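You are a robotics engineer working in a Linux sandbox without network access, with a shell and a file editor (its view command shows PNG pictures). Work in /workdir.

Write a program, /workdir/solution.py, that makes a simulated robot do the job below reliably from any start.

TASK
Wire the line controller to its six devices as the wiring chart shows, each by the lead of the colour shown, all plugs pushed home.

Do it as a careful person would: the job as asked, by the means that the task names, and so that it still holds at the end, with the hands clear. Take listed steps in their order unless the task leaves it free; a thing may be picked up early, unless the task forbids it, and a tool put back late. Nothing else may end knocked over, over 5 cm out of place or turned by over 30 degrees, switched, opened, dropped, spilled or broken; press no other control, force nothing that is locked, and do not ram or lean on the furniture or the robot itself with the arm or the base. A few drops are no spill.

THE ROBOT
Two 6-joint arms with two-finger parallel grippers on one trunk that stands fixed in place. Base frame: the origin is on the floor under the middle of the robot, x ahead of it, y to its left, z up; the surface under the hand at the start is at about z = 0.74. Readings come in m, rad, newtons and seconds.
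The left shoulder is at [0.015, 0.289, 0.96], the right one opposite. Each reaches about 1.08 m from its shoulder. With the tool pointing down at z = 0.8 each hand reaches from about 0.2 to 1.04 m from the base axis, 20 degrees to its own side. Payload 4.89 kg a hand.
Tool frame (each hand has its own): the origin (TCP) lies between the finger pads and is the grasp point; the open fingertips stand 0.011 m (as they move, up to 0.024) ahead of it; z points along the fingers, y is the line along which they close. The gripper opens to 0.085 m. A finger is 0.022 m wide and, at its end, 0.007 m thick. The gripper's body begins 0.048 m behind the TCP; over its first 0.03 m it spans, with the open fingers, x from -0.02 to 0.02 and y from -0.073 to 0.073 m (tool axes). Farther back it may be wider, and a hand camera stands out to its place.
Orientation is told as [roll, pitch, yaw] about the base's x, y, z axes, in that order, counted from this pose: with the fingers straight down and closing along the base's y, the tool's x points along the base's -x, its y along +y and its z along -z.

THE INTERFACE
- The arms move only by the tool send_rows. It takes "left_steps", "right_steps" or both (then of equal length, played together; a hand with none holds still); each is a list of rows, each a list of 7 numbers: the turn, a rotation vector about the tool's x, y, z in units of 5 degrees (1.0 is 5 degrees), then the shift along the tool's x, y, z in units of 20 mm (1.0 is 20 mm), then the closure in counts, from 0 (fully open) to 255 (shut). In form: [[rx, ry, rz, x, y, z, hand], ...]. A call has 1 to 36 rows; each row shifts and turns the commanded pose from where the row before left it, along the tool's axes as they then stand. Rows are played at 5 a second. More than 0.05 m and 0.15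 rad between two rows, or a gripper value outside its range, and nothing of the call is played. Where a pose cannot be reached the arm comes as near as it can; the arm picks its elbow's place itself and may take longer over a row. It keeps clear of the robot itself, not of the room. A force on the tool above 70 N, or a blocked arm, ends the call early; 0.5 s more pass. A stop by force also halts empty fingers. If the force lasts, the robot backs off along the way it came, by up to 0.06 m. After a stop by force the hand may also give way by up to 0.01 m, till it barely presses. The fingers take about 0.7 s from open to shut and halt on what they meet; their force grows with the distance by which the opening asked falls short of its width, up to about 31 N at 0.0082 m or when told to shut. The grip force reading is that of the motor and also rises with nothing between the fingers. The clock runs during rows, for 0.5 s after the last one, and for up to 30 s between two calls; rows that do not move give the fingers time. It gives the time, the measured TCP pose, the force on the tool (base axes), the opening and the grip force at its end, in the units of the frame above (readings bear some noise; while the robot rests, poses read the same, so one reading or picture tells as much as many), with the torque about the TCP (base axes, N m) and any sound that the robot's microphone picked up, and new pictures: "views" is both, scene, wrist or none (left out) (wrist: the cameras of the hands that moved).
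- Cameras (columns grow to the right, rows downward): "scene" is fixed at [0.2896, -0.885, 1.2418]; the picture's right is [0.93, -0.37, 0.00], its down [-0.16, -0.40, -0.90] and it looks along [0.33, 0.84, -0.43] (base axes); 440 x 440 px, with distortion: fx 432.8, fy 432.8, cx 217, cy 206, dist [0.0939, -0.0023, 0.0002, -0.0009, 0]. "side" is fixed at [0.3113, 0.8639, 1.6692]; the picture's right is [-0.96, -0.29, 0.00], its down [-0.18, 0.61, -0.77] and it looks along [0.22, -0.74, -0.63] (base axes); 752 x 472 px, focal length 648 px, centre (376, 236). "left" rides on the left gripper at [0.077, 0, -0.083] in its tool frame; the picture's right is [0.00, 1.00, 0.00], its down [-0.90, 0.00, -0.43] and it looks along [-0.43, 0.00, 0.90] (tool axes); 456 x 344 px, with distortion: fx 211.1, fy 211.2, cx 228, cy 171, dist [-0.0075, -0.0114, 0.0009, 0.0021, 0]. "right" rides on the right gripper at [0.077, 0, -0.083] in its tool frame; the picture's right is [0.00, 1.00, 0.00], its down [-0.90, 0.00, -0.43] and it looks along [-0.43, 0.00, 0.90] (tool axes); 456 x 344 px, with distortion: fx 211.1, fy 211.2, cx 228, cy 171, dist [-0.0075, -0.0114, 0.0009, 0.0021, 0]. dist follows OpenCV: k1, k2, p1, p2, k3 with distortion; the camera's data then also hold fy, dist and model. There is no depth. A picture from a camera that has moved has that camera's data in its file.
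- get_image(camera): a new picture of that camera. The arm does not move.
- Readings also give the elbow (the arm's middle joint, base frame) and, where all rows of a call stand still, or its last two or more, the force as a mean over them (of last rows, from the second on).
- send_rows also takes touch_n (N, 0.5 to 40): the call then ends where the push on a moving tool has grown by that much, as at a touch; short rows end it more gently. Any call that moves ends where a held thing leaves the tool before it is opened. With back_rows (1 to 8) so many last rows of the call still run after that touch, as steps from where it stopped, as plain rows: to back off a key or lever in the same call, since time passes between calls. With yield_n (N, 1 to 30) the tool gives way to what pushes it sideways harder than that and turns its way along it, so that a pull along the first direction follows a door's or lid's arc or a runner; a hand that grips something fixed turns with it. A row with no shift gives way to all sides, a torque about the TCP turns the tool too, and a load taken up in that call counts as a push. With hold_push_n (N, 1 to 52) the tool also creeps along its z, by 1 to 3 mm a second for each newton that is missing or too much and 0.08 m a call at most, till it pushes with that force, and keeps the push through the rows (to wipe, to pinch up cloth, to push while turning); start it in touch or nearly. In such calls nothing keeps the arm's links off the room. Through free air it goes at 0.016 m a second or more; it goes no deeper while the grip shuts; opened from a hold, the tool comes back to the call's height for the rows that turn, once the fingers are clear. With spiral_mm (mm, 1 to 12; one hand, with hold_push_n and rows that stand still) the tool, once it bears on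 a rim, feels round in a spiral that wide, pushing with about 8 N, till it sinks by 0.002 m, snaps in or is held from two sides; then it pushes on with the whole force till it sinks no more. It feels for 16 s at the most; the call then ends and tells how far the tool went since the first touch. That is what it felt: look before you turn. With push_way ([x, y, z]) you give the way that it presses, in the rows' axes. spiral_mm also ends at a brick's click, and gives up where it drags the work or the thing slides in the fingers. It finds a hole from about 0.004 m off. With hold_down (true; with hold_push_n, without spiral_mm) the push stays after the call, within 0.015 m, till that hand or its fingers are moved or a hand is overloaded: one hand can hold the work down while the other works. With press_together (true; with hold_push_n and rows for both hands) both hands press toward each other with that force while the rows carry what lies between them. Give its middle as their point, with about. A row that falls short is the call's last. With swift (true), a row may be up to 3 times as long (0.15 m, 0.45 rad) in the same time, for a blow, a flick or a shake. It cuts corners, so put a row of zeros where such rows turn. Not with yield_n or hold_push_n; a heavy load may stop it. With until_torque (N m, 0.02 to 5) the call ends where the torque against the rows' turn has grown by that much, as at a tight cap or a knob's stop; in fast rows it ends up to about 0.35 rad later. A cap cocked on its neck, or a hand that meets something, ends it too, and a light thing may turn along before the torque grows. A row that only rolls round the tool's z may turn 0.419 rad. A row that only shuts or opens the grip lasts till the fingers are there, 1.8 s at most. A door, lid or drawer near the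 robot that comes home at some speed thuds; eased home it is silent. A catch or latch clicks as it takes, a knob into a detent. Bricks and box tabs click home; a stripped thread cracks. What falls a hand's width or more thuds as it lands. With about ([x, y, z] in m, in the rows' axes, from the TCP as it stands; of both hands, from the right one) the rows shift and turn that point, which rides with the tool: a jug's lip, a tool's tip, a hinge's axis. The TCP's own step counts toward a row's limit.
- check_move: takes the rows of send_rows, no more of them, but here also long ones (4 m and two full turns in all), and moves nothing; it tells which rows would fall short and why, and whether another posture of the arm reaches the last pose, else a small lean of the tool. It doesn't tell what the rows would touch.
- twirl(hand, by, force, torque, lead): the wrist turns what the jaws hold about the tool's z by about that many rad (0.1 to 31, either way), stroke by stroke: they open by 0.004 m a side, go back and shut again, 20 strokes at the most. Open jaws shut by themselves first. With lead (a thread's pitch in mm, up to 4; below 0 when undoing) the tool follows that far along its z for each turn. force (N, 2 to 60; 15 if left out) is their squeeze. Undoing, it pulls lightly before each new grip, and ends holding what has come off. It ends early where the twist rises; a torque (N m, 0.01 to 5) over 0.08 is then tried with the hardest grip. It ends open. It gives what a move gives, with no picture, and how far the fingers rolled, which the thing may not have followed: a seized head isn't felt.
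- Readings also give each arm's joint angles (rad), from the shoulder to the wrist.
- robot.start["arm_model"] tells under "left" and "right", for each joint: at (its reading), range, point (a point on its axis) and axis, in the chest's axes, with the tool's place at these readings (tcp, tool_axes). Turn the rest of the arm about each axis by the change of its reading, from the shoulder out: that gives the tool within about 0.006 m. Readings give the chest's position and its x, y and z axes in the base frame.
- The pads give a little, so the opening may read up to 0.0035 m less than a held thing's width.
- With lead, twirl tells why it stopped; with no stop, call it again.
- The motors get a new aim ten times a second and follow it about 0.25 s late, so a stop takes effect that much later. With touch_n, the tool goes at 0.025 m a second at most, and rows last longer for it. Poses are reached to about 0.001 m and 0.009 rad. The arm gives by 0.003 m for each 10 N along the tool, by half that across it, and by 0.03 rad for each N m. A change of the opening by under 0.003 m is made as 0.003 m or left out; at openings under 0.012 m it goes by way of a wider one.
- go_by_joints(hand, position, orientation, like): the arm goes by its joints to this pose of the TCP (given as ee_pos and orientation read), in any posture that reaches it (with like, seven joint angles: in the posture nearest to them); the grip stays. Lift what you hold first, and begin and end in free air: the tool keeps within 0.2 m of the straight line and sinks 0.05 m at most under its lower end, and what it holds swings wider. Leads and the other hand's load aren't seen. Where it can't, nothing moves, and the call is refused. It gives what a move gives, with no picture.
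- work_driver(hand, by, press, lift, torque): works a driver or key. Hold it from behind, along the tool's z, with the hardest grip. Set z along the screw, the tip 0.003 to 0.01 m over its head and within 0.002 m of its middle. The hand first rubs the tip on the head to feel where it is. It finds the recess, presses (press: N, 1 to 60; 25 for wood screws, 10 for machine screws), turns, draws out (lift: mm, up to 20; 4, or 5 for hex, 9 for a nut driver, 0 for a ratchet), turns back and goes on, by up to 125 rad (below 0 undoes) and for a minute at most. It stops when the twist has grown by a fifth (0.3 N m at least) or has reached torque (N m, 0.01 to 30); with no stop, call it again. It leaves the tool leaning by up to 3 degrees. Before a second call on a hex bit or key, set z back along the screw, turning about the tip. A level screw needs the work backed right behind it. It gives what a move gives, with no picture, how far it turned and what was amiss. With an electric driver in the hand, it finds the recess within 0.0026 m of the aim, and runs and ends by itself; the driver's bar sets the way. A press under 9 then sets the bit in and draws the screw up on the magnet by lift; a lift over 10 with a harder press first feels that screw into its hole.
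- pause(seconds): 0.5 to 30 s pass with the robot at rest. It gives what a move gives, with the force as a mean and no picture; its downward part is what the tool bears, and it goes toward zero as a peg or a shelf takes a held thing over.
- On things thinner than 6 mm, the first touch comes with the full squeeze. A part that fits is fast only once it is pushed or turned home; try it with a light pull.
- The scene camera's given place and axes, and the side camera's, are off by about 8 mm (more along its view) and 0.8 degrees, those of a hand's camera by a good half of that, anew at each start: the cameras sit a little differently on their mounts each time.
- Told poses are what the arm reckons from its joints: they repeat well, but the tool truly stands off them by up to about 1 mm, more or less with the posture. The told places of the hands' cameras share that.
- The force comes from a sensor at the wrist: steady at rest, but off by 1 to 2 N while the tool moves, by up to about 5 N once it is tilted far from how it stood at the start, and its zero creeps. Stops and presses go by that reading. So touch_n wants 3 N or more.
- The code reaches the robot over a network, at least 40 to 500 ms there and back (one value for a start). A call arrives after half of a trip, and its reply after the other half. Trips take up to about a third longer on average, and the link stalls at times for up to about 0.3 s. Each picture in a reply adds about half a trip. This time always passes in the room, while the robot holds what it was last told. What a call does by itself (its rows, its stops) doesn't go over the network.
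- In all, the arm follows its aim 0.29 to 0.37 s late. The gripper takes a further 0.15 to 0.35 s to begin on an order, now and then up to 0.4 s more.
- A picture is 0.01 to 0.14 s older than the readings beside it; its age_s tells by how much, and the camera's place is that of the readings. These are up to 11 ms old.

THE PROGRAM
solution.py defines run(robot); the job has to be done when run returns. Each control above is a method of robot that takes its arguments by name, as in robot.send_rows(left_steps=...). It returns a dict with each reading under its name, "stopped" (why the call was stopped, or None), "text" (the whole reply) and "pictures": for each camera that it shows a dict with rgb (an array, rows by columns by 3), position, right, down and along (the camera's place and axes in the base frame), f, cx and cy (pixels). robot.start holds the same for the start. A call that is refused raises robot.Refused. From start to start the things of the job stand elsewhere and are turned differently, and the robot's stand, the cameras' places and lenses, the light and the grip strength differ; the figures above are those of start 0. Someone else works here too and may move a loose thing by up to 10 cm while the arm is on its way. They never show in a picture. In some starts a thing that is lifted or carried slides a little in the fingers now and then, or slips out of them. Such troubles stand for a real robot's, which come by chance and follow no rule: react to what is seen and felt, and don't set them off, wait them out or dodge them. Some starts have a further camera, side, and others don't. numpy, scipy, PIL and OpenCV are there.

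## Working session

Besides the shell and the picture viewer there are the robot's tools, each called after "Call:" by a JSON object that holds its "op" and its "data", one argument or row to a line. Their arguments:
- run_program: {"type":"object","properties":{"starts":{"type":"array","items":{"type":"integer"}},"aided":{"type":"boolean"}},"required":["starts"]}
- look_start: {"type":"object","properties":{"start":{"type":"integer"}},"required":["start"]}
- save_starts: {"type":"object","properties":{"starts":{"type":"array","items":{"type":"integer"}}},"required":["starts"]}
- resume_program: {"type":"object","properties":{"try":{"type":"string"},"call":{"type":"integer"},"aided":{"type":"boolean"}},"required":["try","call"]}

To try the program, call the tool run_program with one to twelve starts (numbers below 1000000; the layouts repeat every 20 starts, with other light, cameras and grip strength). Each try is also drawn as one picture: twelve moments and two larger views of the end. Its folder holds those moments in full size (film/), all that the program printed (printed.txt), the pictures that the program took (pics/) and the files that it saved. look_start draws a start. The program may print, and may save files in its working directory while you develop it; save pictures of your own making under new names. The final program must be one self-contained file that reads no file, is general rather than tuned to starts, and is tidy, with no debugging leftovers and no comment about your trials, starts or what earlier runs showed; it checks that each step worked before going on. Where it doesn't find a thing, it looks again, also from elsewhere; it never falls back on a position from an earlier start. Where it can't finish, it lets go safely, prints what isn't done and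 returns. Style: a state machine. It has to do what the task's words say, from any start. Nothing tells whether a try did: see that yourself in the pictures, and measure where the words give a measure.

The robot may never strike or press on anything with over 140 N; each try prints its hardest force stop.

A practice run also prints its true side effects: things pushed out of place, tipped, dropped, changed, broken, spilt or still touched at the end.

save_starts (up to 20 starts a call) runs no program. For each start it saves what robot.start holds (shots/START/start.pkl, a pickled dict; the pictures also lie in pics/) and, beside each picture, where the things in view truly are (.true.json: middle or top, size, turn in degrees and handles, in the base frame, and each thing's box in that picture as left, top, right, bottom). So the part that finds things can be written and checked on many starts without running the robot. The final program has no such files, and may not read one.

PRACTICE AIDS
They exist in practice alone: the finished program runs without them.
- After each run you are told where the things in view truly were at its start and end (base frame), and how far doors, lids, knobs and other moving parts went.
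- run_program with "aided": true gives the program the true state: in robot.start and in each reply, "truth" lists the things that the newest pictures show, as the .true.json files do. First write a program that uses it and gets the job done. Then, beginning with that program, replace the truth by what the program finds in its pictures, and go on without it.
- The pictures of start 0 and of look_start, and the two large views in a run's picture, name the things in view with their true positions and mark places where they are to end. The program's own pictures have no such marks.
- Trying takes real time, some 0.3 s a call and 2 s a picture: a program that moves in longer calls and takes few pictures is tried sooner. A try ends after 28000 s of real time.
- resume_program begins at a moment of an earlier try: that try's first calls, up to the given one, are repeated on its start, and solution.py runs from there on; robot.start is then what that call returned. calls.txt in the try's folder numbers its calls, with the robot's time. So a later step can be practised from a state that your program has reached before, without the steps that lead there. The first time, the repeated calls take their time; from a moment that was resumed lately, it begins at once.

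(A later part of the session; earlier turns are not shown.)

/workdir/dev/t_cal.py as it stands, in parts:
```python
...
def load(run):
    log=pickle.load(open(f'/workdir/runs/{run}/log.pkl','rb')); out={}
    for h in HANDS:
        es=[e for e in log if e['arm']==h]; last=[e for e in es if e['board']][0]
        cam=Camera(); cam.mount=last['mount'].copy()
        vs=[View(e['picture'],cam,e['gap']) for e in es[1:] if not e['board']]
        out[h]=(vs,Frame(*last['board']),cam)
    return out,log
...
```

```bash
cd /workdir; sed -n 1,330p src/h_job.py
```

```text
# ---------------------------------------------------------------- the job

SAFE_HEIGHT, HANG_HEIGHT, TWIST, MOST_RISE = 0.22, 0.52, 0.22, 0.0018
MOST_LOOKS, MOST_PUSHES, MOST_MISHAPS = 24, 5, 40
INSPECTION = [(turn, tilt) for tilt in (-0.95, -0.7, -0.45) for turn in (0.0, 0.3, 0.6, -0.3, -0.6)]
SEARCH = [np.zeros(3)] + [0.0028 * heading(np.pi * k / 3) for k in (3, 0, 2, 5, 1, 4)]
# Ways down with a hanging lead: the share of the way gone, the height, and the share of the hand's turn.
LAYING = ((0.0, 0.38, 0.0), (0.3, 0.33, 0.4), (0.6, 0.24, 0.8), (0.8, 0.13, 1.0), (0.9, 0.06, 1.0), (0.94, 0.025, 1.0),
          (1.0, 0.018, 1.0))
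TRAILING = ((0.0, 0.33, 0.0), (0.35, 0.29, 0.0), (0.65, 0.24, 0.3), (0.85, 0.19, 0.7), (0.95, 0.14, 1.0))


class GiveUp(Exception):
    """The job cannot be finished."""


class Wire:
    """One row of the chart. Its device's socket is filled first, then its port."""

    def __init__(self, port, colour, device):
        self.colour, self.device, self.port = colour, device, 6 + port
        self.looks, self.failures, self.layings = 0, 0, []


class Job:
    """The state machine: each state does one step, checks it, and returns the next state."""

    def __init__(self, robot):
        self.rig = Rig(robot)
        self.arms = self.rig.arms
        self.port_arm = self.arms[1]
        self.board = self.bench = self.wire = self.arm = self.plug = self.grasp = self.seat = self.tail = None
        self.fruitless = self.pushes = self.mishaps = 0
        self.seats, self.rises = {}, None
        self.board_views, self.wires, self.to_park, self.sightings, self.misses, self.reseated = [], [], [], [], [], []

    # -- getting to know the bench

    def find_board(self):
        for x in (0.62, 0.74, 0.50):
            self.rig.play({arm: [Pose.looking(np.array([x, 0.24 * arm.side, BENCH_Z]), 0.38, 0.0, 0.1)]
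                           for arm in self.arms}, still=2)
            self.board = spot_board([self.rig.view(arm) for arm in self.arms])
            if self.board:
                return self.measure_board
        raise GiveUp('the board was not found')

    def measure_board(self):
        stands = [(0.09, 1.2, 0.0), (0.09, -0.3, -0.55), (-0.09, -0.8, 0.0), (-0.09, 0.5, -0.55), (0.0, 0.9, -0.5),
                  (0.0, 0.0, 0.15), (0.0, -0.3, -0.3), (0.05, 0.8, 0.1), (-0.05, 0.2, -0.1)]
        for arm in self.arms:
            self.use(arm)
            views, arm.board = [], None
            for offset, turn, tilt in stands:
                target = self.board.to_base([0.06, offset * arm.side, PORT_TOP])
                yaw = bearing(target - arm.shoulder) + turn * arm.side
                pose = arm.first_in_reach(Pose.looking(target, 0.26, yaw, tilt - lean) for lean in (0.0, 0.2, 0.4))
                if arm.board is None and pose:
                    views.append(self.rig.view_from(arm, pose))
                    arm.board = calibrate(views, self.board) if len(views) > 4 else None
            if arm.board is None:
                raise GiveUp(f'the {arm.name} camera did not make out the sockets')
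            balance_colours(views, arm.board)
            self.board, self.board_views = arm.board, views
        return self.study_chart

    def study_chart(self):
        target = self.board.to_base([0.27, 0.02, 0.12])
        for distance in (0.33, 0.38, 0.30):
            view = self.rig.view_from(self.arm, Pose.looking(target, distance, self.board.yaw, -0.85, rise=0.26))
            chart = locate_chart(view, self.board)
            if chart is None:
                continue
            target = chart.to_base(chart_spots((0,), (60,)).mean(axis=(0, 1)))
            rows = read_chart(view, chart, self.board_views, self.board)
            if rows:
                self.wires = [Wire(port, *row) for port, row in enumerate(rows)]
                self.bench = Bench(self.board, chart)
                print('chart:', ', '.join(f'port {w.port - 5} {w.colour} to device {w.device + 1}' for w in self.wires))
                return self.plan_work
        raise GiveUp('the chart could not be read')

    def plan_work(self):
        """Leads that lie across the board go aside first."""
        self.scan(list(COLOURS))
        for wire in self.wires[1:]:
            loops = [[plug.along(-back) for back in (0.05, 0.1, 0.15, 0.2)] for plug in self.sightings
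                     if plug.colour == wire.colour]
            if loops and within(self.board.to_local(np.mean(loops, axis=0)), PLATE, 0.005).any():
                self.to_park.append(wire)
        debug('park', [w.colour for w in self.to_park])  # DEV
        return self.next_plug

    # -- taking a plug

    def next_plug(self):
        """The ports are filled in their order, since the hand needs the room over the later ones."""
        waiting = [wire for wire in self.to_park + self.wires
                   if wire.looks < MOST_LOOKS and wire.port > max(self.bench.filled, default=0)]
        if self.rig.heard('pop') or (not waiting and self.rises is None):
            return self.inspect
        if self.risen():
            return self.reseat
        if not waiting:
            return self.finish
        if self.wire is not waiting[0]:
            self.wire, self.fruitless = waiting[0], 0
        return self.unplug if self.tethered() and (self.fruitless > 3 or len(self.wire.layings) > 5) else self.find_plug

    def find_plug(self):
        """Look closely at the likeliest place of the lead, and choose the best grasp there."""
        self.wire.looks += 1
        self.fruitless += 1
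        if not self.seen_plugs():
            self.scan([self.wire.colour])
        if not self.seen_plugs():
            return self.next_plug
        hint = max(self.seen_plugs(), key=lambda plug: plug.score - self.missed(plug))
        self.use(min(self.arms, key=lambda arm: (not self.suits(arm, hint), np.linalg.norm(hint.centre - arm.shoulder))))
        view = self.look_at(hint)
        options = [(cost + self.missed(thing, grasp.tilt) + 30 * max(0.0, -self.bench.clearance(grasp)), thing, grasp)
                   for cost, thing, grasp in self.grasps(view, hint) if self.arm.reaches(grasp, grasp.raised(0.1))]
        debug('option', [(type(p).__name__, round(g.tilt, 1), round(float(c), 2)) for c, p, g in sorted(options, key=lambda o: o[0])[:4]])  # DEV
        if not options:
            self.misses.append((hint, 0.0))
            return self.next_plug
        _, self.plug, self.grasp = min(options, key=lambda option: option[0])
        return self.take_cord if isinstance(self.plug, Cord) else self.take_plug

    def take_plug(self):
        """Measure the plug from aside and once more from just above, then close on it."""
        arm, first, grasp = self.arm, self.plug, self.grasp
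        arm.grip = NARROW
        standoff = grasp.shifted(0.03 * UP - 0.04 * grasp.axes[:, 2])
        asides = [standoff.shifted(0.05 * UP + across * grasp.axes[:, 1]) for across in (0.15, -0.15)]
        asides.sort(key=lambda pose: -np.linalg.norm(pose.place - self.board.to_base([0.15, 0.0, 0.0])))
        asides = [pose for pose in asides if arm.reaches(pose) and self.bench.clearance(pose) > 0.02]
        views = [self.rig.view_from(arm, pose) for pose in asides[:1]] + [self.rig.view_from(arm, standoff.raised(0.04), standoff)]
        plug, pitch = fit_lying_plug(views, first.colour, first.centre, FROM_TWO_SIDES if asides else FROM_ABOVE[1:], bearing(first.way))
        debug('second look', ((plug.centre - first.centre)[:2] * 1000).round(1), round(np.degrees(np.cross(first.way, plug.way)[2]), 1), round(plug.score, 2), 'p', round(np.degrees(pitch)), len(views))  # DEV
        if plug.score < 0.6:
            return self.give_way
        self.plug = plug
        self.grasp = Pose.putting((first.centre - grasp.place) @ grasp.axes, plug.centre,
                                  grasp.yaw + np.cross(first.way, plug.way)[2], grasp.tilt)
        raised = 0.0012 + max(1.5 * np.sin(pitch), -0.5 * np.sin(pitch)) * HALF_BODY
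        if not self.close_on(0.0025 if grasp.tilt else 0.0055, raised if grasp.tilt and not -0.12 < pitch < 0.02 else 0.0):
            return self.give_way
        if grasp.tilt == 0:
            return self.lay_out
        return self.carry_to_port if self.tethered() else self.carry_to_device

    def take_cord(self):
        self.arm.grip = NARROW
        self.rig.go(self.arm, self.grasp.raised(0.1))
        return self.lay_out if self.close_on(0.002) else self.give_way

    def give_way(self):
        """Note a grasp that did not work, and rise from it."""
        self.misses.append((self.plug, self.grasp.tilt))
        self.let_go()
        return self.next_plug

    def unplug(self):
        """The free plug cannot be had where it lies: draw its twin out of the device again, to trail the lead anew."""
        arm, seat, plug = self.seats[self.wire.device]
        self.wire.looks += 1
        self.wire.layings = []
        self.approach(arm, seat)
        self.rig.go(arm, seat, step=0.008)
        self.rig.set_grip(arm, SHUT)
        if arm.gap < 0.0137:
            self.bench.filled.remove(self.wire.device)
        if not arm.grips(plug):
            self.withdraw()
            return self.find_plug
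        self.take_up(plug)
        self.rig.go(arm, seat.raised(0.03), step=0.004, still=2)
        self.rig.forget('pop')
        return self.carry_to_device

    # -- carrying it

    def lay_out(self):
        """Lay the held plug where it can be taken at a slant, and a loose lead straight behind it."""
        arm = self.arm
        plug, pose, aloft = self.place_to_lay()
        whole = not isinstance(arm.held, Cord)
        self.wire.layings.append(plug.centre)
        if self.tethered():
            near = pose.shifted(-0.08 * plug.way)
            self.rig.go(arm, arm.aim.raised(0.12), near.raised(0.16), near.raised(0.07), step=0.035, still=2)
            if self.rig.go(arm, pose.raised(0.018), step=0.005, touch_n=4):
                pose = pose.shifted((arm.place - pose.place) * [1, 1, 0] - 0.015 * plug.way)
                self.rig.go(arm, pose.raised(0.018))
        else:
            self.hoist(aloft)
            self.rig.go(arm, *descent(aloft, pose, LAYING), step=0.03)
        self.rig.go(arm, pose.raised(-0.006), step=0.002, touch_n=4)
        self.rig.go(arm, arm.aim.raised(0.001))
        self.let_go()
        peek(self, 'laid')  # DEV
        if whole:
            self.sightings.append(plug)
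        if self.wire in self.to_park:
            self.to_park.remove(self.wire)
        return self.next_plug

    def carry_to_device(self):
        """Let the lead hang, and trail its other plug to a bare place before the board."""
        path, self.tail = self.route(self.arm)
        self.hoist(path[0])
        self.rig.go(self.arm, *path[1:], step=0.03)
        peek(self, 'trailed')  # DEV
        return self.line_up

    def carry_to_port(self):
        """Lift the plug over its twin, so that the slack falls between the devices and the controller."""
        arm, seat = self.arm, self.port_pose()
        apex = seat.shifted(arm.board.to_base(SOCKETS[self.wire.device]) - arm.board.to_base(SOCKETS[self.wire.port]))
        apex = arm.first_in_reach(apex.raised(height) for height in (0.27, 0.22, 0.17)) or apex.raised(0.13)
        self.rig.go(arm, arm.aim.raised(0.10), apex, seat.raised(0.13), step=0.035)
        peek(self, 'lifted')  # DEV
        return self.line_up

    # -- plugging it in

    def line_up(self):
        """See how the plug sits in the fingers; one that has slid too far back is laid down and taken anew."""
        arm = self.arm
        if self.rig.heard('pop') and self.tethered():
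            return self.lay_out
        mouth, yaw = arm.board.to_base(SOCKETS[self.socket()]), arm.aim.yaw
        view = self.rig.view_from(arm, Pose.putting(arm.held.along(TO_TIP), mouth + 0.04 * UP - 0.013 * heading(yaw), yaw, -SLANT))
        arm.held.centre = arm.held.along(slide_in_fingers(view, self.held_plug()) or 0.0)
        self.seat = Pose.putting(arm.held.along(TO_TIP), mouth, yaw, -SLANT)
        debug('protrusion', round(arm.protrusion() * 1000, 1))  # DEV
        return self.sweep if arm.protrusion() > 0.0105 else self.lay_out

    def sweep(self):
        """Set the pin down beside the socket and sweep cords off it: in a ring, and after each failed push along a new line."""
        arm, seat = self.arm, self.seat
        path = [-0.013 * heading(seat.yaw + turn) for turn in np.linspace(0, 2 * np.pi, 9)]
        if self.wire.failures:
            way = heading(seat.yaw + 2.4 * self.wire.failures)
            reach = next((far for far in (0.045, 0.035, 0.025) if self.bench.clearance(seat.shifted(far * way)) > 0.004), 0.015)
            path = [-0.013 * way, reach * way, reach * way + 0.02 * UP, 0.02 * UP]
        self.rig.go(arm, seat.shifted(path[0] + 0.007 * UP), step=0.015)
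        if not self.rig.go(arm, seat.shifted(path[0] - 0.006 * UP), step=0.001, touch_n=4):
            debug('note no floor')  # DEV
            return self.lay_out
        floor = seat.raised(arm.place[2] - seat.place[2] + 0.0005)
        debug('floor', True, round((floor.place - seat.place)[2] * 1000, 1))  # DEV
        self.rig.go(arm, *(floor.shifted(shift) for shift in path), seat.raised(0.002), step=0.006, still=3)
        self.rig.view(arm)  # DEV
        self.seat = seat.shifted((seat.axes - arm.axes) @ arm.held.along(TO_TIP))
        return self.push_in

    def push_in(self):
        """Feel for the hole, right the plug against it, and push until it snaps."""
        arm, seat = self.arm, self.seat
        rest = arm.force  # DEV
        self.rig.forget('snap')
        for shift in SEARCH:
            aim = seat.shifted(turn_z(seat.yaw) @ shift)
            debug('try', shift * 1000)  # DEV
            self.rig.go(arm, aim.raised(0.002), aim.raised(-0.0055), step=0.002, still=3, pushing=True)
            note_press(self, 0.0055, rest)  # DEV
            if aim.place[2] - arm.place[2] > 0.0015:
                break
            self.rig.go(arm, aim.raised(0.002), step=0.004)
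        else:
            return self.back_off
        self.rig.go(arm, aim.raised(-0.009), aim.toward(seat, 1.3).raised(-0.009), step=0.002, pushing=True)
        for pose in (seat.raised(-0.016), seat.raised(-0.0185), aim.raised(-0.0185)):
            self.wriggle(pose, arm.held.along(TO_TIP))
            note_press(self, seat.place[2] - pose.place[2], rest)  # DEV
            if self.rig.heard('snap'):
                return self.press_home
        return self.back_off

    def back_off(self):
        """After a push that failed: lift the plug and swing it aside, so that the slack falls anew; in the end, take it anew."""
        arm, seat = self.arm, self.seat
        self.pushes += 1
        self.wire.failures += 1
        self.rig.go(arm, arm.aim.raised(seat.place[2] + 0.008 - arm.aim.place[2]), step=0.004)
        self.rig.view(arm)  # DEV
        peek(self, 'failed')  # DEV
        aside = self.board.axes @ [-0.05, 0.04 * (-1) ** self.pushes, 0.0]
        self.rig.go(arm, seat.raised(0.09), seat.shifted(aside + 0.16 * UP), seat.raised(0.09))
        return self.line_up if self.pushes < MOST_PUSHES else self.lay_out

    def press_home(self):
        """A plug snaps a little short of home: take it higher up, clear of any cord under the fingers, and press again."""
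        arm = self.arm
        rise = max(0.002, 0.017 - arm.protrusion())
        self.ease()
        self.rig.set_grip(arm, NARROW)
        self.rig.go(arm, arm.aim.raised(rise), step=0.004)
        rest, z0 = arm.force, arm.place[2]  # DEV
        self.rig.set_grip(arm, SHUT)
        arm.held.centre = arm.held.along(rise)
        self.wriggle(arm.aim.raised(-0.007), arm.held.along(TO_TIP))
        debug('home', ((arm.place - self.seat.place - rise * UP) @ turn_z(self.seat.yaw) * 1000).round(1), ((arm.force - rest) @ turn_z(self.seat.yaw)).round(1), 'sank', round((z0 - arm.place[2]) * 1000, 1), arm.gap)  # DEV
        self.ease()
        return self.leave_plug

    def leave_plug(self):
        arm, index = self.arm, self.socket()
        self.bench.filled.add(index)
        self.wire.failures, self.wire.layings = 0, []
        self.seats[index], self.rises = (arm, arm.aim, arm.held), None
        self.withdraw()
        peek(self, 'left')  # DEV
        if index == self.wire.device:
            self.sightings.append(self.tail)
        return self.next_plug

    # -- checking, and ending

    def inspect(self):
        """Look along the board from several sides at the plugs that were put in; after a pop, those not seen are out."""
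        arm, filled = self.port_arm, self.bench.filled
        self.use(arm)
        arm.grip = OPEN
        colours = {index: wire.colour for wire in self.wires for index in (wire.device, wire.port) if index in filled}
        readings, shown = {index: [] for index in colours}, set()
        for turn, tilt in INSPECTION:
            pose = Pose.looking(self.board.to_base([0.06, -0.06 * turn, 0.07]), 0.26, self.board.yaw + turn, tilt)
```

```bash
cd /workdir; sed -n 331,660p src/h_job.py
```

```text
            if all(len(found) > 2 for found in readings.values()) or not arm.reaches(pose):
                continue
            view = self.rig.view_from(arm, *self.way_to(arm, pose))
            for index, colour in colours.items():
                seen, rise = rise_in_socket(view, arm.board.to_base(SOCKETS[index]), colour)
                if seen:
                    shown.add(index)
                if rise is not None:
                    readings[index].append(rise)
        self.rises = {index: np.median(readings[index][:5]) if len(readings[index]) > 1 else 0.0 for index in shown}
        debug('note rises', {index: (1000 * np.array(found)).round(1).tolist() for index, found in readings.items()})  # DEV
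        if self.rig.heard('pop'):
            filled.intersection_update(shown)
        self.rig.forget('pop')
        return self.next_plug

    def reseat(self):
        """A plug has been drawn up in its socket by its cord: take it from the front or from above, and press it home."""
        index = self.risen()[0]
        rise, turn = self.rises[index], 0.6 * self.reseated.count(index)
        yaw, tilt = (turn, -SLANT) if index < 6 else (np.pi / 2 - turn, 0.0)
        grasps = [(arm, Pose.putting(FINGERTIP, arm.board.to_base(SOCKETS[index] + (0.018 + rise) * UP),
                                     arm.board.yaw - arm.side * yaw, min(tilt, -lean)))
                  for lean in (0.0, 0.3) for arm in self.arms[::-1]]
        arm, pose = max(grasps, key=lambda grasp: grasp[0].reaches(grasp[1], grasp[1].raised(0.2)))
        debug('note reseat', index, rise, arm.name, round(pose.tilt, 2))  # DEV
        self.reseated.append(index)
        self.rises = None
        self.approach(arm, pose)
        if not self.rig.go(arm, pose, step=0.005, touch_n=4):
            self.rig.set_grip(arm, SHUT)
            self.wriggle(pose.raised(-0.007 - rise), FINGERTIP)
            self.rig.view(arm)  # DEV
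            self.ease()
        self.withdraw()
        return self.next_plug

    def recover(self):
        """After a mishap: draw back a little, then lay down what is still in the hand, or rise and look again."""
        self.mishaps += 1
        if self.mishaps > MOST_MISHAPS:
            raise GiveUp('the hands could not move freely')
        if self.bench is None:
            return self.find_board
        arm = self.arm
        if arm.grip == SHUT and not arm.held:
            self.rig.set_grip(arm, NARROW)
        way = unit(arm.rest.place - arm.place + 0.001 * UP) if arm.place[2] > BENCH_Z + 0.15 else UP
        self.rig.go(arm, arm.aim.shifted(0.04 * way), step=0.01, still=3)
        if arm.held and arm.grips(arm.held):
            return self.lay_out
        self.let_go()
        self.sightings = []
        return self.next_plug

    def finish(self):
        """Set down what is still in the hand, clear both hands, and tell what is not done."""
        arm, rises = self.arm, self.rises or {}
        with contextlib.suppress(Mishap):
            if arm and arm.held:
                low = Pose(self.board.to_base([-0.17, 0.0, 0.08]), arm.aim.yaw, arm.aim.tilt)
                self.rig.go(arm, *self.way_to(arm, low))
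                self.rig.go(arm, low.raised(-0.07), step=0.004, touch_n=4)
                self.let_go()
            self.use(None)
        if not self.wires:
            print('not done: no lead is plugged in')
        for wire in self.wires:
            for end, index in (('device', wire.device), ('port', wire.port)):
                if index not in self.bench.filled:
                    print(f'not done: the {wire.colour} lead is not in its {end}')
                elif index not in rises:
                    print(f'unsure: the {wire.colour} lead snapped into its {end}, but was not seen there afterwards')
                elif rises[index] > MOST_RISE:
                    print(f'not done: the {wire.colour} lead stands {1000 * rises[index]:.1f} mm high in its {end}')
        print(f'{sum(rise <= MOST_RISE for rise in rises.values())} of {len(SOCKETS)} plugs are seen to be home')

    # -- moves that the states share

    def use(self, arm):
        """Make one arm the working one, and send the other out of its way."""
        idle = [other for other in self.arms if other is not arm and np.linalg.norm(other.place - other.rest.place) > 0.02]
        if idle:
            self.rig.play({other: self.way_to(other, other.rest) for other in idle})
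        self.arm = arm

    @staticmethod
    def way_to(arm, pose):
        """Waypoints to a pose that pass over everything on the bench."""
        lifts = [max(0.0, BENCH_Z + SAFE_HEIGHT - end.place[2]) for end in (arm.aim, pose)]
        if np.linalg.norm(arm.place - pose.place) < 0.12:
            return [pose]
        return [end.raised(lift) for end, lift in zip((arm.aim, pose), lifts) if lift > 0.01] + [pose]

    def close_on(self, slack, raised=0.0):
        """Come down to the bench round the chosen plug or cord and close on it; tells whether it is held.

        A plug whose cord holds its rear up is taken that much higher and then pressed flat.
        """
        arm, grasp = self.arm, self.grasp
        self.rig.go(arm, grasp.raised(0.018))
        self.rig.go(arm, grasp.raised(-0.006), step=0.002, touch_n=4)
        landed = arm.aim
        height = landed.place[2] - grasp.place[2]
        debug('touch at', round(height * 1000, 1))  # DEV
        if height > slack:
            return False
        self.rig.go(arm, landed.raised(0.0005 + raised), step=0.004)
        self.rig.set_grip(arm, SHUT)
        if raised and arm.grips(self.plug):
            self.rig.go(arm, landed.raised(-0.009), step=0.003, still=2, pushing=True)
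            debug('note flat', round((arm.place - landed.place)[2] * 1000, 1), arm.force)  # DEV
            self.rig.go(arm, landed.raised(max(0.0, arm.place[2] - landed.place[2]) + 0.0005), step=0.004)
        if not arm.grips(self.plug):
            debug('note gap', arm.gap)  # DEV
            return False
        self.plug.centre[2] += height
        self.take_up(self.plug.seen_from(Pose(arm.place, landed.yaw, landed.tilt)))
        debug('held', arm.held.centre, arm.held.way, arm.gap)  # DEV
        self.rig.view_from(arm, arm.aim.raised(0.03))  # DEV
        return True

    def wriggle(self, pose, tip):
        """Push on to a pose while twisting the plug to and fro, on the side with more room; a plain push may jam."""
        arm = self.arm
        twist = max((TWIST, -TWIST), key=lambda angle: (arm.reaches(pose.turned(tip, angle)),
                                                        self.bench.clearance(pose.turned(tip, angle))))
        strokes = [arm.aim.toward(pose, min(1, k / 3)).turned(tip, twist * (k % 2)) for k in range(1, 7)]
        self.rig.go(arm, *strokes, step=0.003, still=3, pushing=True)

    def ease(self):
        """Take the load off the hand."""
        self.rig.go(self.arm, self.arm.aim.shifted(self.arm.place - self.arm.aim.place))

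    def take_up(self, held):
        self.arm.held, self.fruitless, self.pushes = held, 0, 0
        self.sightings = [plug for plug in self.sightings if plug.colour != held.colour]

    def approach(self, arm, pose):
        """Come with the fingers ajar to a little short of a pose at a socket."""
        self.use(arm)
        arm.grip = AJAR
        back = pose.shifted(-0.07 * pose.axes[:, 2])
        self.rig.go(arm, *self.way_to(arm, back.raised(0.13)), back, still=2)

    def withdraw(self):
        """Open the fingers and leave a socket."""
        arm = self.arm
        self.rig.set_grip(arm, AJAR)
        arm.held = None
        back = arm.aim.shifted(-0.07 * arm.aim.axes[:, 2])
        self.rig.go(arm, back, back.raised(0.13), step=0.03)

    def let_go(self):
        arm = self.arm
        self.rig.set_grip(arm, NARROW)
        arm.held = None
        self.rig.go(arm, arm.aim.raised(max(0.01, BENCH_Z + 0.14 - arm.place[2])))

    def hoist(self, aloft):
        """Lift the held lead clear of everything, then carry it over to a pose."""
        arm = self.arm
        spots = [aloft.toward(arm.aim, share).place for share in (1.0, 0.8, 0.6, 0.3, 0.0)]
        above = next(filter(None, (held_aloft(arm, spot, HANG_HEIGHT, arm.aim.yaw) for spot in spots)), aloft)
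        self.rig.go(arm, arm.aim.raised(0.12), above)
        self.rig.go(arm, aloft, gentle=True, still=2)
        peek(self, 'aloft')  # DEV

    def scan(self, colours):
        """Look the bench over with both hands, from other places each time; failing its plugs, note a loose lead's cord."""
        self.sightings = [plug for plug in self.sightings if plug.colour not in colours]
        aside, looks = 0.07 * heading(2.4 * self.fruitless) * (self.fruitless > 1), []
        for x in (0.0, -0.2):
            for arm in self.arms:
                arm.grip = OPEN
            poses = {arm: Pose.looking(self.board.to_base(aside + [x, 0.27 * arm.side, 0.0]), 0.34, 0.0, 0.15) for arm in self.arms}
            self.rig.play({arm: self.way_to(arm, pose) for arm, pose in poses.items()}, still=2)
            for arm in self.arms:
                view = self.rig.view(arm)
                self.bench.note(view)
                area = (max(x - 0.22, BENCH_AREA[0]), x + 0.28, *((-0.08, 0.46) if arm.side > 0 else (-0.62, 0.08)))
                self.sightings += lying_plugs(view, self.bench, arm.board, colours, area)
                looks.append((view, self.bench, arm.board, colours[0], area))
        self.sightings = distinct(self.sightings)
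        if self.wire and not self.seen_plugs() and not self.tethered():
            self.sightings += [cord for look in looks for cord in lying_cords(*look)]
        debug('scan', [(p.colour, p.centre[:2].round(3).tolist(), round(float(p.score), 2)) for p in self.sightings[:14]])  # DEV

    def look_at(self, hint):
        """Look closely at where a plug was seen, and note the plugs of its colour that lie there now."""
        arm = self.arm
        yaw = upright_grasp(hint).yaw
        poses = [Pose.looking(hint.centre, 0.24, turn * yaw, tilt) for tilt in (0.2, -0.1, -0.4) for turn in (1, 0)]
        arm.grip = OPEN
        view = self.rig.view_from(arm, *self.way_to(arm, arm.first_in_reach(poses) or poses[-1]))
        self.bench.note(view)
        self.sightings = [plug for plug in self.sightings
                          if plug.colour != hint.colour or np.linalg.norm(plug.centre - hint.centre) > 0.1]
        self.sightings += lying_plugs(view, self.bench, arm.board, [hint.colour], self.round_about(hint))
        return view

    # -- judging what can be done

    def tethered(self):
        return self.wire.device in self.bench.filled

    def socket(self):
        return self.wire.port if self.tethered() else self.wire.device

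    def risen(self):
        """The sockets whose plugs were seen to stand high, and have not yet been pressed again twice."""
        return [index for index, rise in (self.rises or {}).items() if rise > MOST_RISE and self.reseated.count(index) < 2]

    def round_about(self, hint):
        x, y, _ = self.board.to_local(hint.centre)
        return x - 0.14, x + 0.14, y - 0.14, y + 0.14

    def grasps(self, view, hint):
        """The ways to take the lead near a hint, with their costs: a plug at a slant, a plug from above, or its cord."""
        near = [plug for plug in self.seen_plugs() if np.linalg.norm(plug.centre - hint.centre) < 0.06]
        for plug in near:
            for grasp in [upright_grasp(plug)] + [slanted_grasp(plug)] * self.suits(self.arm, plug):
                grasp, clutter = finger_room(view, plug, grasp)
                yield (4 * clutter if grasp.tilt else 0.5 + 1.5 * clutter) - plug.score, plug, grasp
        if not self.tethered() and (near or isinstance(hint, Cord)):
            for cord in lying_cords(view, self.bench, self.arm.board, hint.colour, self.round_about(hint)):
                offset = hint.centre - cord.centre
                cord.way *= np.copysign(1, offset @ cord.way)
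                if all(np.linalg.norm(cord.centre - plug.centre) > 0.04 for plug in self.seen_plugs()):
                    yield 0.75 - cord.score + 3 * np.linalg.norm(offset), cord, upright_grasp(cord)

    def seen_plugs(self):
        return [plug for plug in self.sightings if plug.colour == self.wire.colour]

    def missed(self, plug, tilt=None):
        """A penalty for the grasps that have failed at this place."""
        return 0.6 * sum(np.linalg.norm(plug.centre - other.centre) < 0.01 and tilt in (None, tried) for other, tried in self.misses)

    def held_plug(self):
        arm = self.arm
        return Plug(arm.held.colour, arm.place + arm.axes @ arm.held.centre, arm.axes @ arm.held.way)

    def suits(self, arm, plug):
        """Whether this arm can take the plug at a slant as it lies, and put it in."""
        return self.wire not in self.to_park and self.can_slant(arm, plug) and (
            arm is self.port_arm if self.tethered() else self.route(arm) is not None)

    def can_slant(self, arm, plug):
        grasp = slanted_grasp(plug)
        return bool(abs(grasp.yaw) < 2.0 and arm.reaches(grasp, grasp.raised(0.12)) and self.bench.clearance(grasp) > 0.006)

    def port_pose(self):
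        """At a port the hand leans along the row, over the ports that are still empty."""
        board = self.port_arm.board
        return Pose.putting(FINGERTIP, board.to_base(SOCKETS[self.wire.port] + 0.02 * UP), board.yaw + np.pi / 2, -SLANT)

    def route(self, arm):
        """The arm's way to the device, and where the lead's other plug comes to lie; None if there is no way."""
        socket, options = arm.board.to_base(SOCKETS[self.wire.device] * [1, 1, 0]), []
        first_yaw = self.board.yaw - arm.side * 1.9
        ends = [Pose.putting(FINGERTIP, socket + (DEVICE_TOP + 0.018) * UP, self.board.yaw - arm.side * turn, -SLANT)
                for turn in (0.6, 0.5, 0.4, 0.3)]
        end = next((end for end in ends if self.bench.clearance(end) > 0), ends[-1])
        for angle in np.radians([10, 20, 30, 40, 50]):
            way = heading(self.board.yaw + np.pi + arm.side * angle)
            tail = Plug(self.wire.colour, socket + PLUG_RADIUS * UP + 0.28 * way, way)
            aloft = Pose.putting(FINGERTIP, socket + 0.34 * way - 0.07 * heading(first_yaw) + 0.48 * UP, first_yaw, -SLANT)
            path = [aloft, *descent(aloft, end, TRAILING)]
            if arm.reaches(*path, end) and self.can_slant(self.port_arm, tail):
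                clutter = self.bench.clutter(beside(tail.centre, way, stencil(range(-60, 81, 5), range(-40, 41, 5)))).mean()
                options.append((5 * clutter + abs(angle - 0.6) / 3, path, tail))
        return min(options, key=lambda option: option[0])[1:] if options else None

    def place_to_lay(self):
        """A bare place for the held plug: the plug there, the hand's pose there, and its pose over the lead's far end."""
        arm, parking = self.arm, self.wire in self.to_park
        centres, ways, costs = self.places_on_tether() if self.tethered() else self.places_for_lead(parking)
        costs += 8 * self.bench.clutter(beside(centres, ways, stencil(range(-50, 41, 6), range(-36, 37, 6)))).mean(axis=1)
        costs += 0.1 * sum(np.linalg.norm(centres - earlier, axis=1) < 0.08 for earlier in self.wire.layings)
        tilt = np.arctan2(arm.held.way[2], abs(arm.held.way[0])) * np.sign(arm.held.way[0])
        for choice in np.argsort(costs)[:(costs < 100).sum()]:
            plug = Plug(self.wire.colour, centres[choice], ways[choice])
            sprung = Plug(plug.colour, plug.along(-0.04), plug.way)
            pose = Pose.putting(arm.held.centre, plug.centre, bearing(-np.sign(arm.held.way[0]) * plug.way), tilt)
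            aloft = pose.raised(0.12) if self.tethered() else held_aloft(arm, plug.along(-0.40), HANG_HEIGHT - 0.03, pose.yaw)
            if not (aloft and arm.reaches(pose, aloft, *descent(aloft, pose, LAYING)) and self.bench.clearance(pose) > 0.01):
                continue
            if parking or any(self.suits(other, plug) and self.can_slant(other, sprung) for other in self.arms):
                debug('lay at', plug.centre, round(np.degrees(bearing(plug.way))), round(costs[choice], 2))  # DEV
                return plug, pose, aloft
        raise GiveUp('there is no room to lay a lead down')

    def places_on_tether(self):
        """Places, ways and costs for a plug whose twin is in; a cord that keeps pulling it back is drawn out farther, then aside."""
        angles, radii, skews = map(np.ravel, np.meshgrid(np.radians(range(120, 241, 10)), (0.24, 0.27, 0.30, 0.33), (-0.9, 0, 0.9)))
        centres = self.board.to_base(SOCKETS[self.wire.device] * [1, 1, 0] + PLUG_RADIUS * UP + radii[:, None] * heading(angles))
        count = len(self.wire.layings)
        costs = 0.2 * np.abs(angles - np.pi) + 5 * np.abs(radii - 0.25 - 0.04 * (count % 3))
        return centres, heading(self.board.yaw + angles + skews), costs + np.abs(skews) * (1 if count < 3 else -1)

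    def places_for_lead(self, parking):
        """Places, ways and costs for a plug with its whole lead laid out behind it."""
        spots = self.board.to_base(grid((-0.32, -0.04, -0.52, 0.38), PLUG_RADIUS, 0.02).reshape(-1, 3))
        ways = heading(np.repeat(np.radians(range(75, 286, 15)), len(spots)))
        centres = np.resize(spots, ways.shape)
        lanes = beside(centres, ways, stencil(range(-440, -20, 6), (-15, 0, 15)))
        local = self.board.to_local(lanes)
        barred = within(local, PLATE, 0.02) | (local[..., 0] > 0.17) | (local[..., 0] < -0.36) | (within(local, BEFORE_BOARD) & parking)
        costs = 100.0 * barred.any(axis=1) + 3 * self.bench.clutter(lanes).mean(axis=1)
        costs += 3 * self.bench.clutter(beside(centres, ways, stencil(range(-450, -370, 8), range(-32, 33, 8)))).mean(axis=1)
        if parking:
            return centres, ways, costs + within(local, BEFORE_BOARD, 0.09).mean(axis=1)
        return centres, ways, costs + 0.3 * np.linalg.norm(centres - self.board.to_base([-0.22, 0.0, 0.0]), axis=1)


def run(robot):
    job = Job(robot)
    state = job.find_board
    while state:
        note_state(job, state)  # DEV
        try:
            state = state()
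        except Mishap as mishap:
            print('mishap:', mishap)
            state = job.recover
        except GiveUp as reason:
            print('giving up:', reason)
            state = job.finish
    dump(job)  # DEV
```

```bash
cd /workdir; grep -n "^147\|^ *147" runs/030_start322/calls.txt | cut -c1-600; python - <<'E'
import pickle
L=pickle.load(open('runs/030_start322/log.pkl','rb'))
print(type(L), len(L))
try:
    print(L[0].keys() if hasattr(L[0],'keys') else L[0])
except Exception as e: print(e)
E
grep -h "note flat" runs/0{27,30}_*/log.txt | head -60; cat runs/030_start322/printed.txt | tail -8
```

```text
147:147 331.7 s send_rows
<class 'list'> 140
dict_keys(['arm', 'picture', 'gap', 'mount', 'balance', 'level', 'clock', 'place', 'axes', 'held', 'board', 'truth', 'call'])
[176] note flat 0.2 [-3.3 -0.2 28.6]
[369] note flat -0.4 [-5.4  0.  25.6]
[513] note flat -0.2 [-3.5  0.8 29. ]
[588] note flat -0.3 [-3.6 -4.5 25.8]
[656] note flat 0.2 [-4.6 -0.6 27.5]
[731] note flat 0.1 [-5.7 -4.  26.9]
[852] note flat -0.1 [-3.   1.  24.2]
[924] note flat -0.3 [-4.6 -2.  27.2]
[1064] note flat 0.2 [-3.8 -6.7 31.9]
[145] note flat 0.3 [-4.1 -0.4 27.2]
[252] note flat 1.4 [-3.7  0.1 29.4]
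[720] note flat -0.2 [-6.8 -2.2 25.8]
[279] note flat 0.0 [-1.4  2.9 36.9]
[731] note flat -0.2 [-3.8  1.8 31.7]
[912] note flat 0.1 [-4.5  0.3 30.6]
[247] note flat -0.2 [-4.  -1.  31.8]
[403] note flat 0.3 [ 1.9 -0.9 29.3]
[830] note flat -0.1 [-2.1 -0.6 27.5]
[952] note flat 0.6 [-3.1 -3.4 28.8]
[1390] note flat 0.1 [-2.8 -1.1 31.7]
[1561] note flat 0.4 [-2.9 -1.7 30.7]
[756] note flat -0.1 [-3.4  4.  26.6]
[898] note flat 0.1 [ 1.7  2.8 30.7]
[417] note flat 0.0 [ 0.6  1.7 29.2]
[490] note flat 0.0 [-3.4 -2.7 29.9]
[823] note flat 0.1 [-3.7 -2.1 29.7]
[889] note flat 0.0 [-4.2  0.1 30.3]
[966] note flat 1.5 [-3.3 -2.8 23. ]
[304] note flat -0.1 [-3.9  0.3 31.6]
[379] note flat 0.0 [-3.8 -2.8 24.7]
[450] note flat 0.1 [-1.1  0.4 32.7]
[529] note flat 0.0 [-1.8 -0.1 30.6]
[829] note flat -0.2 [-5.9 -3.1 29.5]
[309] note flat 0.1 [-2.1 -0.7 29.1]
[454] note flat -0.1 [-3.5  2.7 35.4]
[536] note flat 0.2 [ 4.2 -6.4 29. ]
[831] note flat 0.0 [-3.5 -4.5 32.7]
[974] note flat 0.0 [-4.6 -5.2 25.8]
[244] note flat -0.1 [-4.5  2.2 26.5]
[313] note flat 0.0 [-2.8 -3.7 24.5]
[416] note flat -0.1 [-1.5  1.4 24.8]
[766] note flat 0.2 [-1.  -2.  29.6]
[997] note flat 0.0 [-1.8 -2.4 28.8]
[319] note flat 0.3 [-3.6  4.6 26.4]
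[579] note flat 1.7 [-2.4 -0.5 26.1]
[810] note flat -0.1 [-2.8  0.8 28. ]
[912] note flat -0.1 [-1.6  2.3 25.5]
[982] note flat 0.2 [-2.  -0.8 26.2]
[177] note flat 0.1 [-4.9 -2.1 23.2]
[260] note flat 0.2 [-3.5 -0.6 25.4]
[655] note flat 0.0 [-5.7 -2.6 27.7]
[398] note flat 0.1 [-0.7 -2.5 19.4]
[660] note flat -0.1 [-0.6 -4.6 23.1]
[724] note flat -0.1 [ 1.7  1.9 33.4]
[798] note flat 0.0 [-2.5 -1.8 26.7]
[376] note flat 0.0 [-3.8 -2.6 26.5]
[446] note flat -0.2 [-1.6 -1.6 33.6]
[587] note flat 0.2 [-2.9 -2.1 22.9]
[777] note flat -0.1 [-2.2 -0.5 25.3]
[959] note flat 0.2 [-4.1  0.6 27.3]
chart: port 1 red to device 3, port 2 white to device 1, port 3 blue to device 5, port 4 yellow to device 2, port 5 purple to device 6, port 6 orange to device 4
mishap: stopped in row 6 (right hand): the force on the tool passed its limit at 70 N (the readings are from after the stop); the commanded pose is now the measured one
12 of 12 plugs are seen to be home
END 1244 filled [0, 1, 2, 3, 4, 5, 6, 7, 8, 9, 10, 11] looks [2, 5, 4, 2, 2, 2]
```

```bash
cd /workdir; python dev/pic.py 2 2 030_start322:140,030_start322:142 2>&1 | tail -2; cat dev/pic.py; cat dev/build.py
```

```text
    ^^^^^^^^^
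ValueError: too many values to unpack (expected 2)
"pic.py cols scale RUN:call[,call..] ... -> tmp/m.png (call numbers as in log.txt; suffix f = flip, c = crop to the hand)"
import sys,re,glob,cv2,numpy as np
cols,sc=int(sys.argv[1]),float(sys.argv[2]); ims=[]
for a in sys.argv[3:]:
    run,calls=a.split(':')
    nums=[int(l.split()[0]) for l in open(f'/workdir/runs/{run}/calls.txt') if 'get_image' in l]
    files=sorted((f for f in glob.glob(f'/workdir/runs/{run}/pics/*.png') if '/000_' not in f),key=lambda f:int(f.split('/')[-1].split('_')[0]))
    files=files[len(files)-len(nums):] if len(files)>len(nums) else files; nums=nums[len(nums)-len(files):]
    for c in calls.split(','):
        n=int(re.match(r'\d+',c)[0]); im=cv2.imread(files[nums.index(n)])
        if 'side' in files[nums.index(n)]: im=im[40:440,130:660]
        if 'c' in c: im=cv2.resize(im[150:322,114:342],None,fx=2,fy=2,interpolation=cv2.INTER_CUBIC)
        if 'f' in c: im=im[::-1,::-1].copy()
        im=cv2.resize(im,(int(456*sc),int(344*sc)),interpolation=cv2.INTER_CUBIC)
        cv2.putText(im,f'{run[-2:]}#{n}',(4,16),0,.55,(255,0,255),2); ims.append(im)
while len(ims)%cols: ims.append(ims[0]*0)
cv2.imwrite('/workdir/tmp/m.png',np.vstack([np.hstack(ims[i:i+cols]) for i in range(0,len(ims),cols)]))
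"usage: build.py [dev|peek|final] [+extra.py] [resume=RUN:CALL]"
import glob,sys,re,pickle,base64
mode=sys.argv[1] if len(sys.argv)>1 else 'dev'
s=''.join(open(f).read() for f in sorted(glob.glob('/workdir/src/*.py')))
if mode=='final':
    s=''.join(l for l in s.splitlines(True) if not l.rstrip().endswith('# DEV'))
else:
    resume=[]
    for a in sys.argv[2:]:
        if a.startswith('resume='):
            r,c=a[7:].split(':'); c,_,at=c.partition('@'); at=int(at or c)
            clock=[float(l.split()[1]) for l in open(f'/workdir/runs/{r}/calls.txt') if l.split()[0]==str(at)][0]
            resume.append((at,base64.b64encode(pickle.load(open(f'/workdir/runs/{r}/states.pkl','rb'))[int(c)]).decode(),clock))
    s=s.replace('    job = Job(robot)\n    state = job.find_board\n','    job, state = begin(robot)\n')
    s=s.replace('def run(robot):','def run_job(robot):')
    s+=open('/workdir/dev/hooks.py').read().replace('__PEEK__',str(mode=='peek')).replace('__RESUME__',repr(resume))
    s+='''
def run(robot):
    try: run_job(robot)
    except Exception:
        traceback.print_exc(); debug(traceback.format_exc()); pickle.dump(LOG, open('log.pkl', 'wb')); pickle.dump(STATES, open('states.pkl', 'wb'))
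'''
    for a in sys.argv[2:]:
        if a.startswith('+'): s+=open('/workdir/'+a[1:]).read()
compile(s,'solution.py','exec'); open('/workdir/solution.py','w').write(s); print(len(s.splitlines()),'lines')
```

```bash
cd /workdir; python dev/pic.py 2 1.6 030_start322:140,142,160,164 2>&1 | tail -2
```

```text
(no output)
```

View /workdir/tmp/m.png

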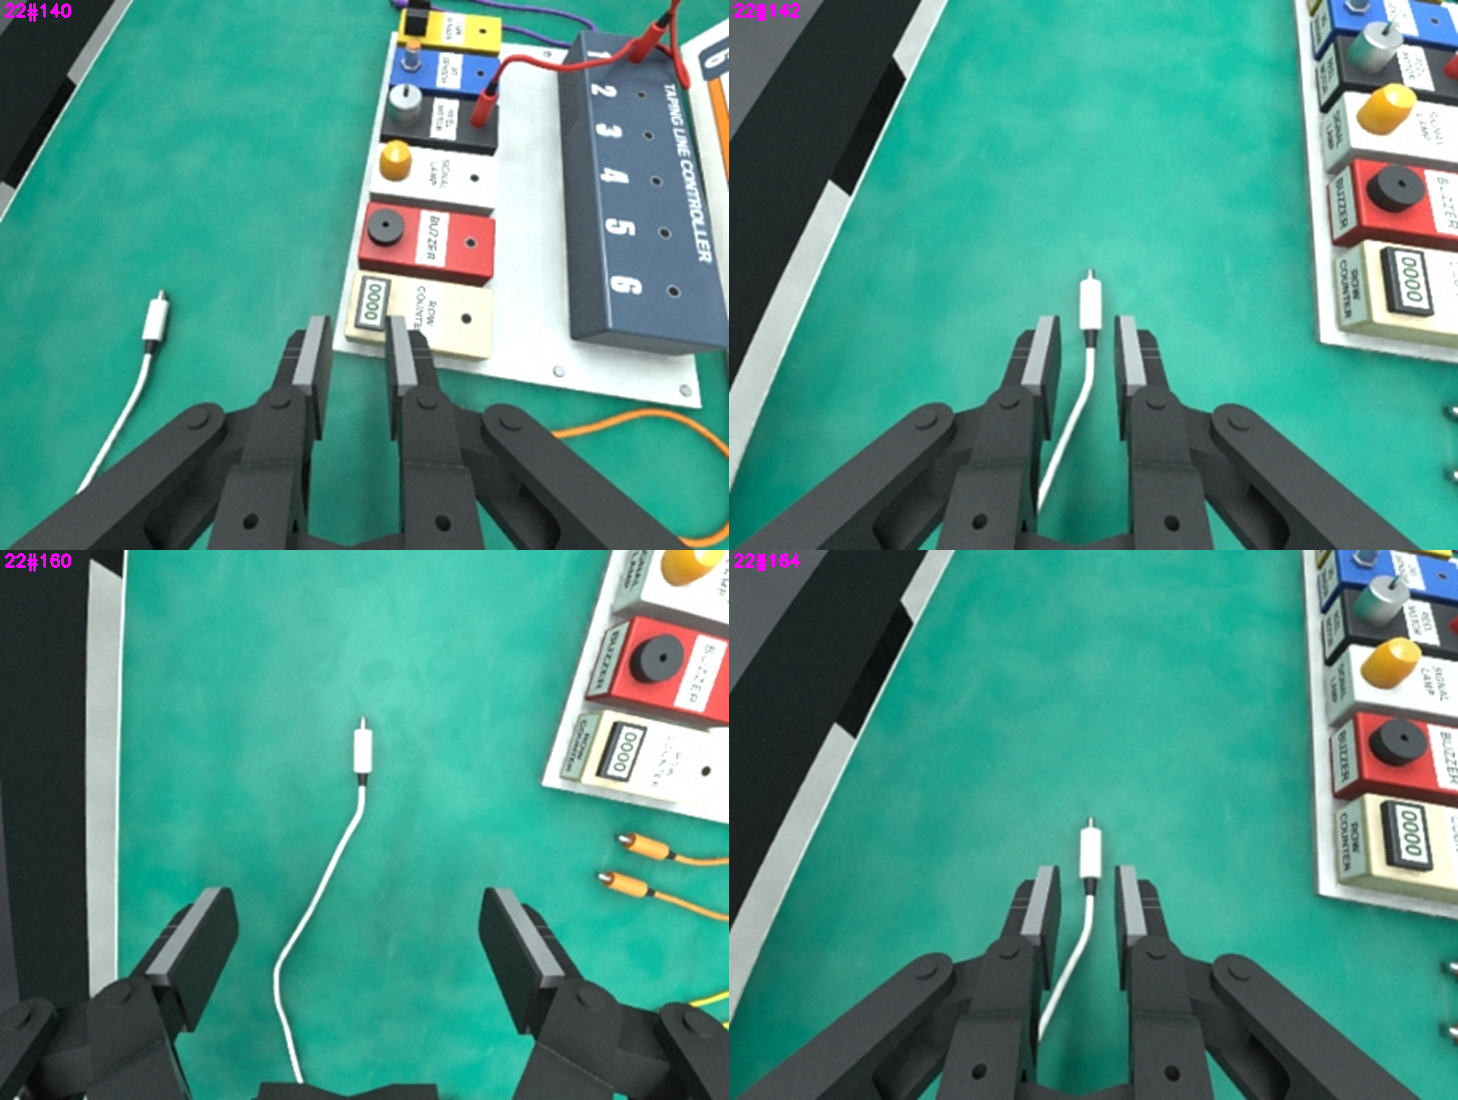

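```bash
cd /workdir; python dev/build.py final; awk 'length>120 {print FILENAME":"FNR": "length}' solution.py | wc -l; grep -n -v "# DEV" src/*.py | awk '{s=$0; sub(/^[^:]*:[0-9]*:/,"",s); if (length(s)>120) print length(s), $0}'; python -m pyflakes solution.py 2>&1 | head; python -m pycodestyle --max-line-length=120 solution.py 2>&1 | head -5
```

```text
1437 lines
38
124 src/d_leads.py:48:        return type(self)(self.colour, centred * ((self.centre - pose.place) @ pose.axes), centred * (self.way @ pose.axes))
123 src/d_leads.py:94:    """The best pose of a plug near a point, as it lies when pressed flat, and how far its cord's curl tips it pin down."""
123 src/d_leads.py:155:        points = mouth + radius * np.cross(UP, across) + (rises[:, None, None] + spots[:, :1]) * UP + spots[:, 1:] * across
125 src/f_arm.py:127:                reply = self.robot.send_rows(**{arm.name + '_steps': rows[arm][first:first + 36] for arm in rows}, **options)
122 src/g_plan.py:8:    (-0.035, 0.010, -0.095, 0.026), (0.077, 0.008, -0.095, 0.028), (0.0, 0.0, -0.150, 0.050), (0.0, 0.0, -0.242, 0.080))])
126 src/g_plan.py:45:        boxes = [(PLATE, 0.006), (DEVICE_ROW, DEVICE_TOP), ((-0.074, -0.044, *DEVICE_ROW[2:]), 0.058), (CONTROLLER, PORT_TOP)]
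121 src/g_plan.py:48:        gaps = [np.linalg.norm(local - np.clip(local, [*box[::2], -1], [*box[1::2], top]), axis=1) for box, top in boxes]
131 src/g_plan.py:50:        gaps.append(np.linalg.norm(local - np.clip(local, [0, -CHART_HALF_WIDTH, -1], [1, CHART_HALF_WIDTH, 0.31]), axis=1) - 0.01)
121 src/h_job.py:119:        self.use(min(self.arms, key=lambda arm: (not self.suits(arm, hint), np.linalg.norm(hint.centre - arm.shoulder))))
131 src/h_job.py:138:        views = [self.rig.view_from(arm, pose) for pose in asides[:1]] + [self.rig.view_from(arm, standoff.raised(0.04), standoff)]
137 src/h_job.py:139:        plug, pitch = fit_lying_plug(views, first.colour, first.centre, FROM_TWO_SIDES if asides else FROM_ABOVE[1:], bearing(first.way))
123 src/h_job.py:147:        if not self.close_on(0.0025 if grasp.tilt else 0.0055, raised if grasp.tilt and not -0.12 < pitch < 0.02 else 0.0):
131 src/h_job.py:234:        view = self.rig.view_from(arm, Pose.putting(arm.held.along(TO_TIP), mouth + 0.04 * UP - 0.013 * heading(yaw), yaw, -SLANT))
128 src/h_job.py:241:        """Set the pin down beside the socket and sweep cords off it: in a ring, and after each failed push along a new line."""
128 src/h_job.py:246:            reach = next((far for far in (0.045, 0.035, 0.025) if self.bench.clearance(seat.shifted(far * way)) > 0.004), 0.015)
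129 src/h_job.py:283:        """After a push that failed: lift the plug and swing it aside, so that the slack falls anew; in the end, take it anew."""
123 src/h_job.py:295:        """A plug snaps a little short of home: take it higher up, clear of any cord under the fingers, and press again."""
121 src/h_job.py:323:        """Look along the board from several sides at the plugs that were put in; after a pop, those not seen are out."""
122 src/h_job.py:348:        """A plug has been drawn up in its socket by its cord: take it from the front or from above, and press it home."""
123 src/h_job.py:412:        idle = [other for other in self.arms if other is not arm and np.linalg.norm(other.place - other.rest.place) > 0.02]
124 src/h_job.py:500:        """Look the bench over with both hands, from other places each time; failing its plugs, note a loose lead's cord."""
132 src/h_job.py:506:            poses = {arm: Pose.looking(self.board.to_base(aside + [x, 0.27 * arm.side, 0.0]), 0.34, 0.0, 0.15) for arm in self.arms}
123 src/h_job.py:542:        return [index for index, rise in (self.rises or {}).items() if rise > MOST_RISE and self.reseated.count(index) < 2]
121 src/h_job.py:549:        """The ways to take the lead near a hint, with their costs: a plug at a slant, a plug from above, or its cord."""
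133 src/h_job.py:567:        return 0.6 * sum(np.linalg.norm(plug.centre - other.centre) < 0.01 and tilt in (None, tried) for other, tried in self.misses)
124 src/h_job.py:580:        return bool(abs(grasp.yaw) < 2.0 and arm.reaches(grasp, grasp.raised(0.12)) and self.bench.clearance(grasp) > 0.006)
121 src/h_job.py:585:        return Pose.putting(FINGERTIP, board.to_base(SOCKETS[self.wire.port] + 0.02 * UP), board.yaw + np.pi / 2, -SLANT)
123 src/h_job.py:597:            aloft = Pose.putting(FINGERTIP, socket + 0.34 * way - 0.07 * heading(first_yaw) + 0.48 * UP, first_yaw, -SLANT)
124 src/h_job.py:600:                clutter = self.bench.clutter(beside(tail.centre, way, stencil(range(-60, 81, 5), range(-40, 41, 5)))).mean()
122 src/h_job.py:605:        """A bare place for the held plug: the plug there, the hand's pose there, and its pose over the lead's far end."""
122 src/h_job.py:608:        costs += 8 * self.bench.clutter(beside(centres, ways, stencil(range(-50, 41, 6), range(-36, 37, 6)))).mean(axis=1)
126 src/h_job.py:615:            aloft = pose.raised(0.12) if self.tethered() else held_aloft(arm, plug.along(-0.40), HANG_HEIGHT - 0.03, pose.yaw)
125 src/h_job.py:616:            if not (aloft and arm.reaches(pose, aloft, *descent(aloft, pose, LAYING)) and self.bench.clearance(pose) > 0.01):
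133 src/h_job.py:624:        """Places, ways and costs for a plug whose twin is in; a cord that keeps pulling it back is drawn out farther, then aside."""
132 src/h_job.py:625:        angles, radii, skews = map(np.ravel, np.meshgrid(np.radians(range(120, 241, 10)), (0.24, 0.27, 0.30, 0.33), (-0.9, 0, 0.9)))
129 src/h_job.py:626:        centres = self.board.to_base(SOCKETS[self.wire.device] * [1, 1, 0] + PLUG_RADIUS * UP + radii[:, None] * heading(angles))
136 src/h_job.py:638:        barred = within(local, PLATE, 0.02) | (local[..., 0] > 0.17) | (local[..., 0] < -0.36) | (within(local, BEFORE_BOARD) & parking)
125 src/h_job.py:640:        costs += 3 * self.bench.clutter(beside(centres, ways, stencil(range(-450, -370, 8), range(-32, 33, 8)))).mean(axis=1)
python3.13: No module named pyflakes
python3.13: No module named pycodestyle
```

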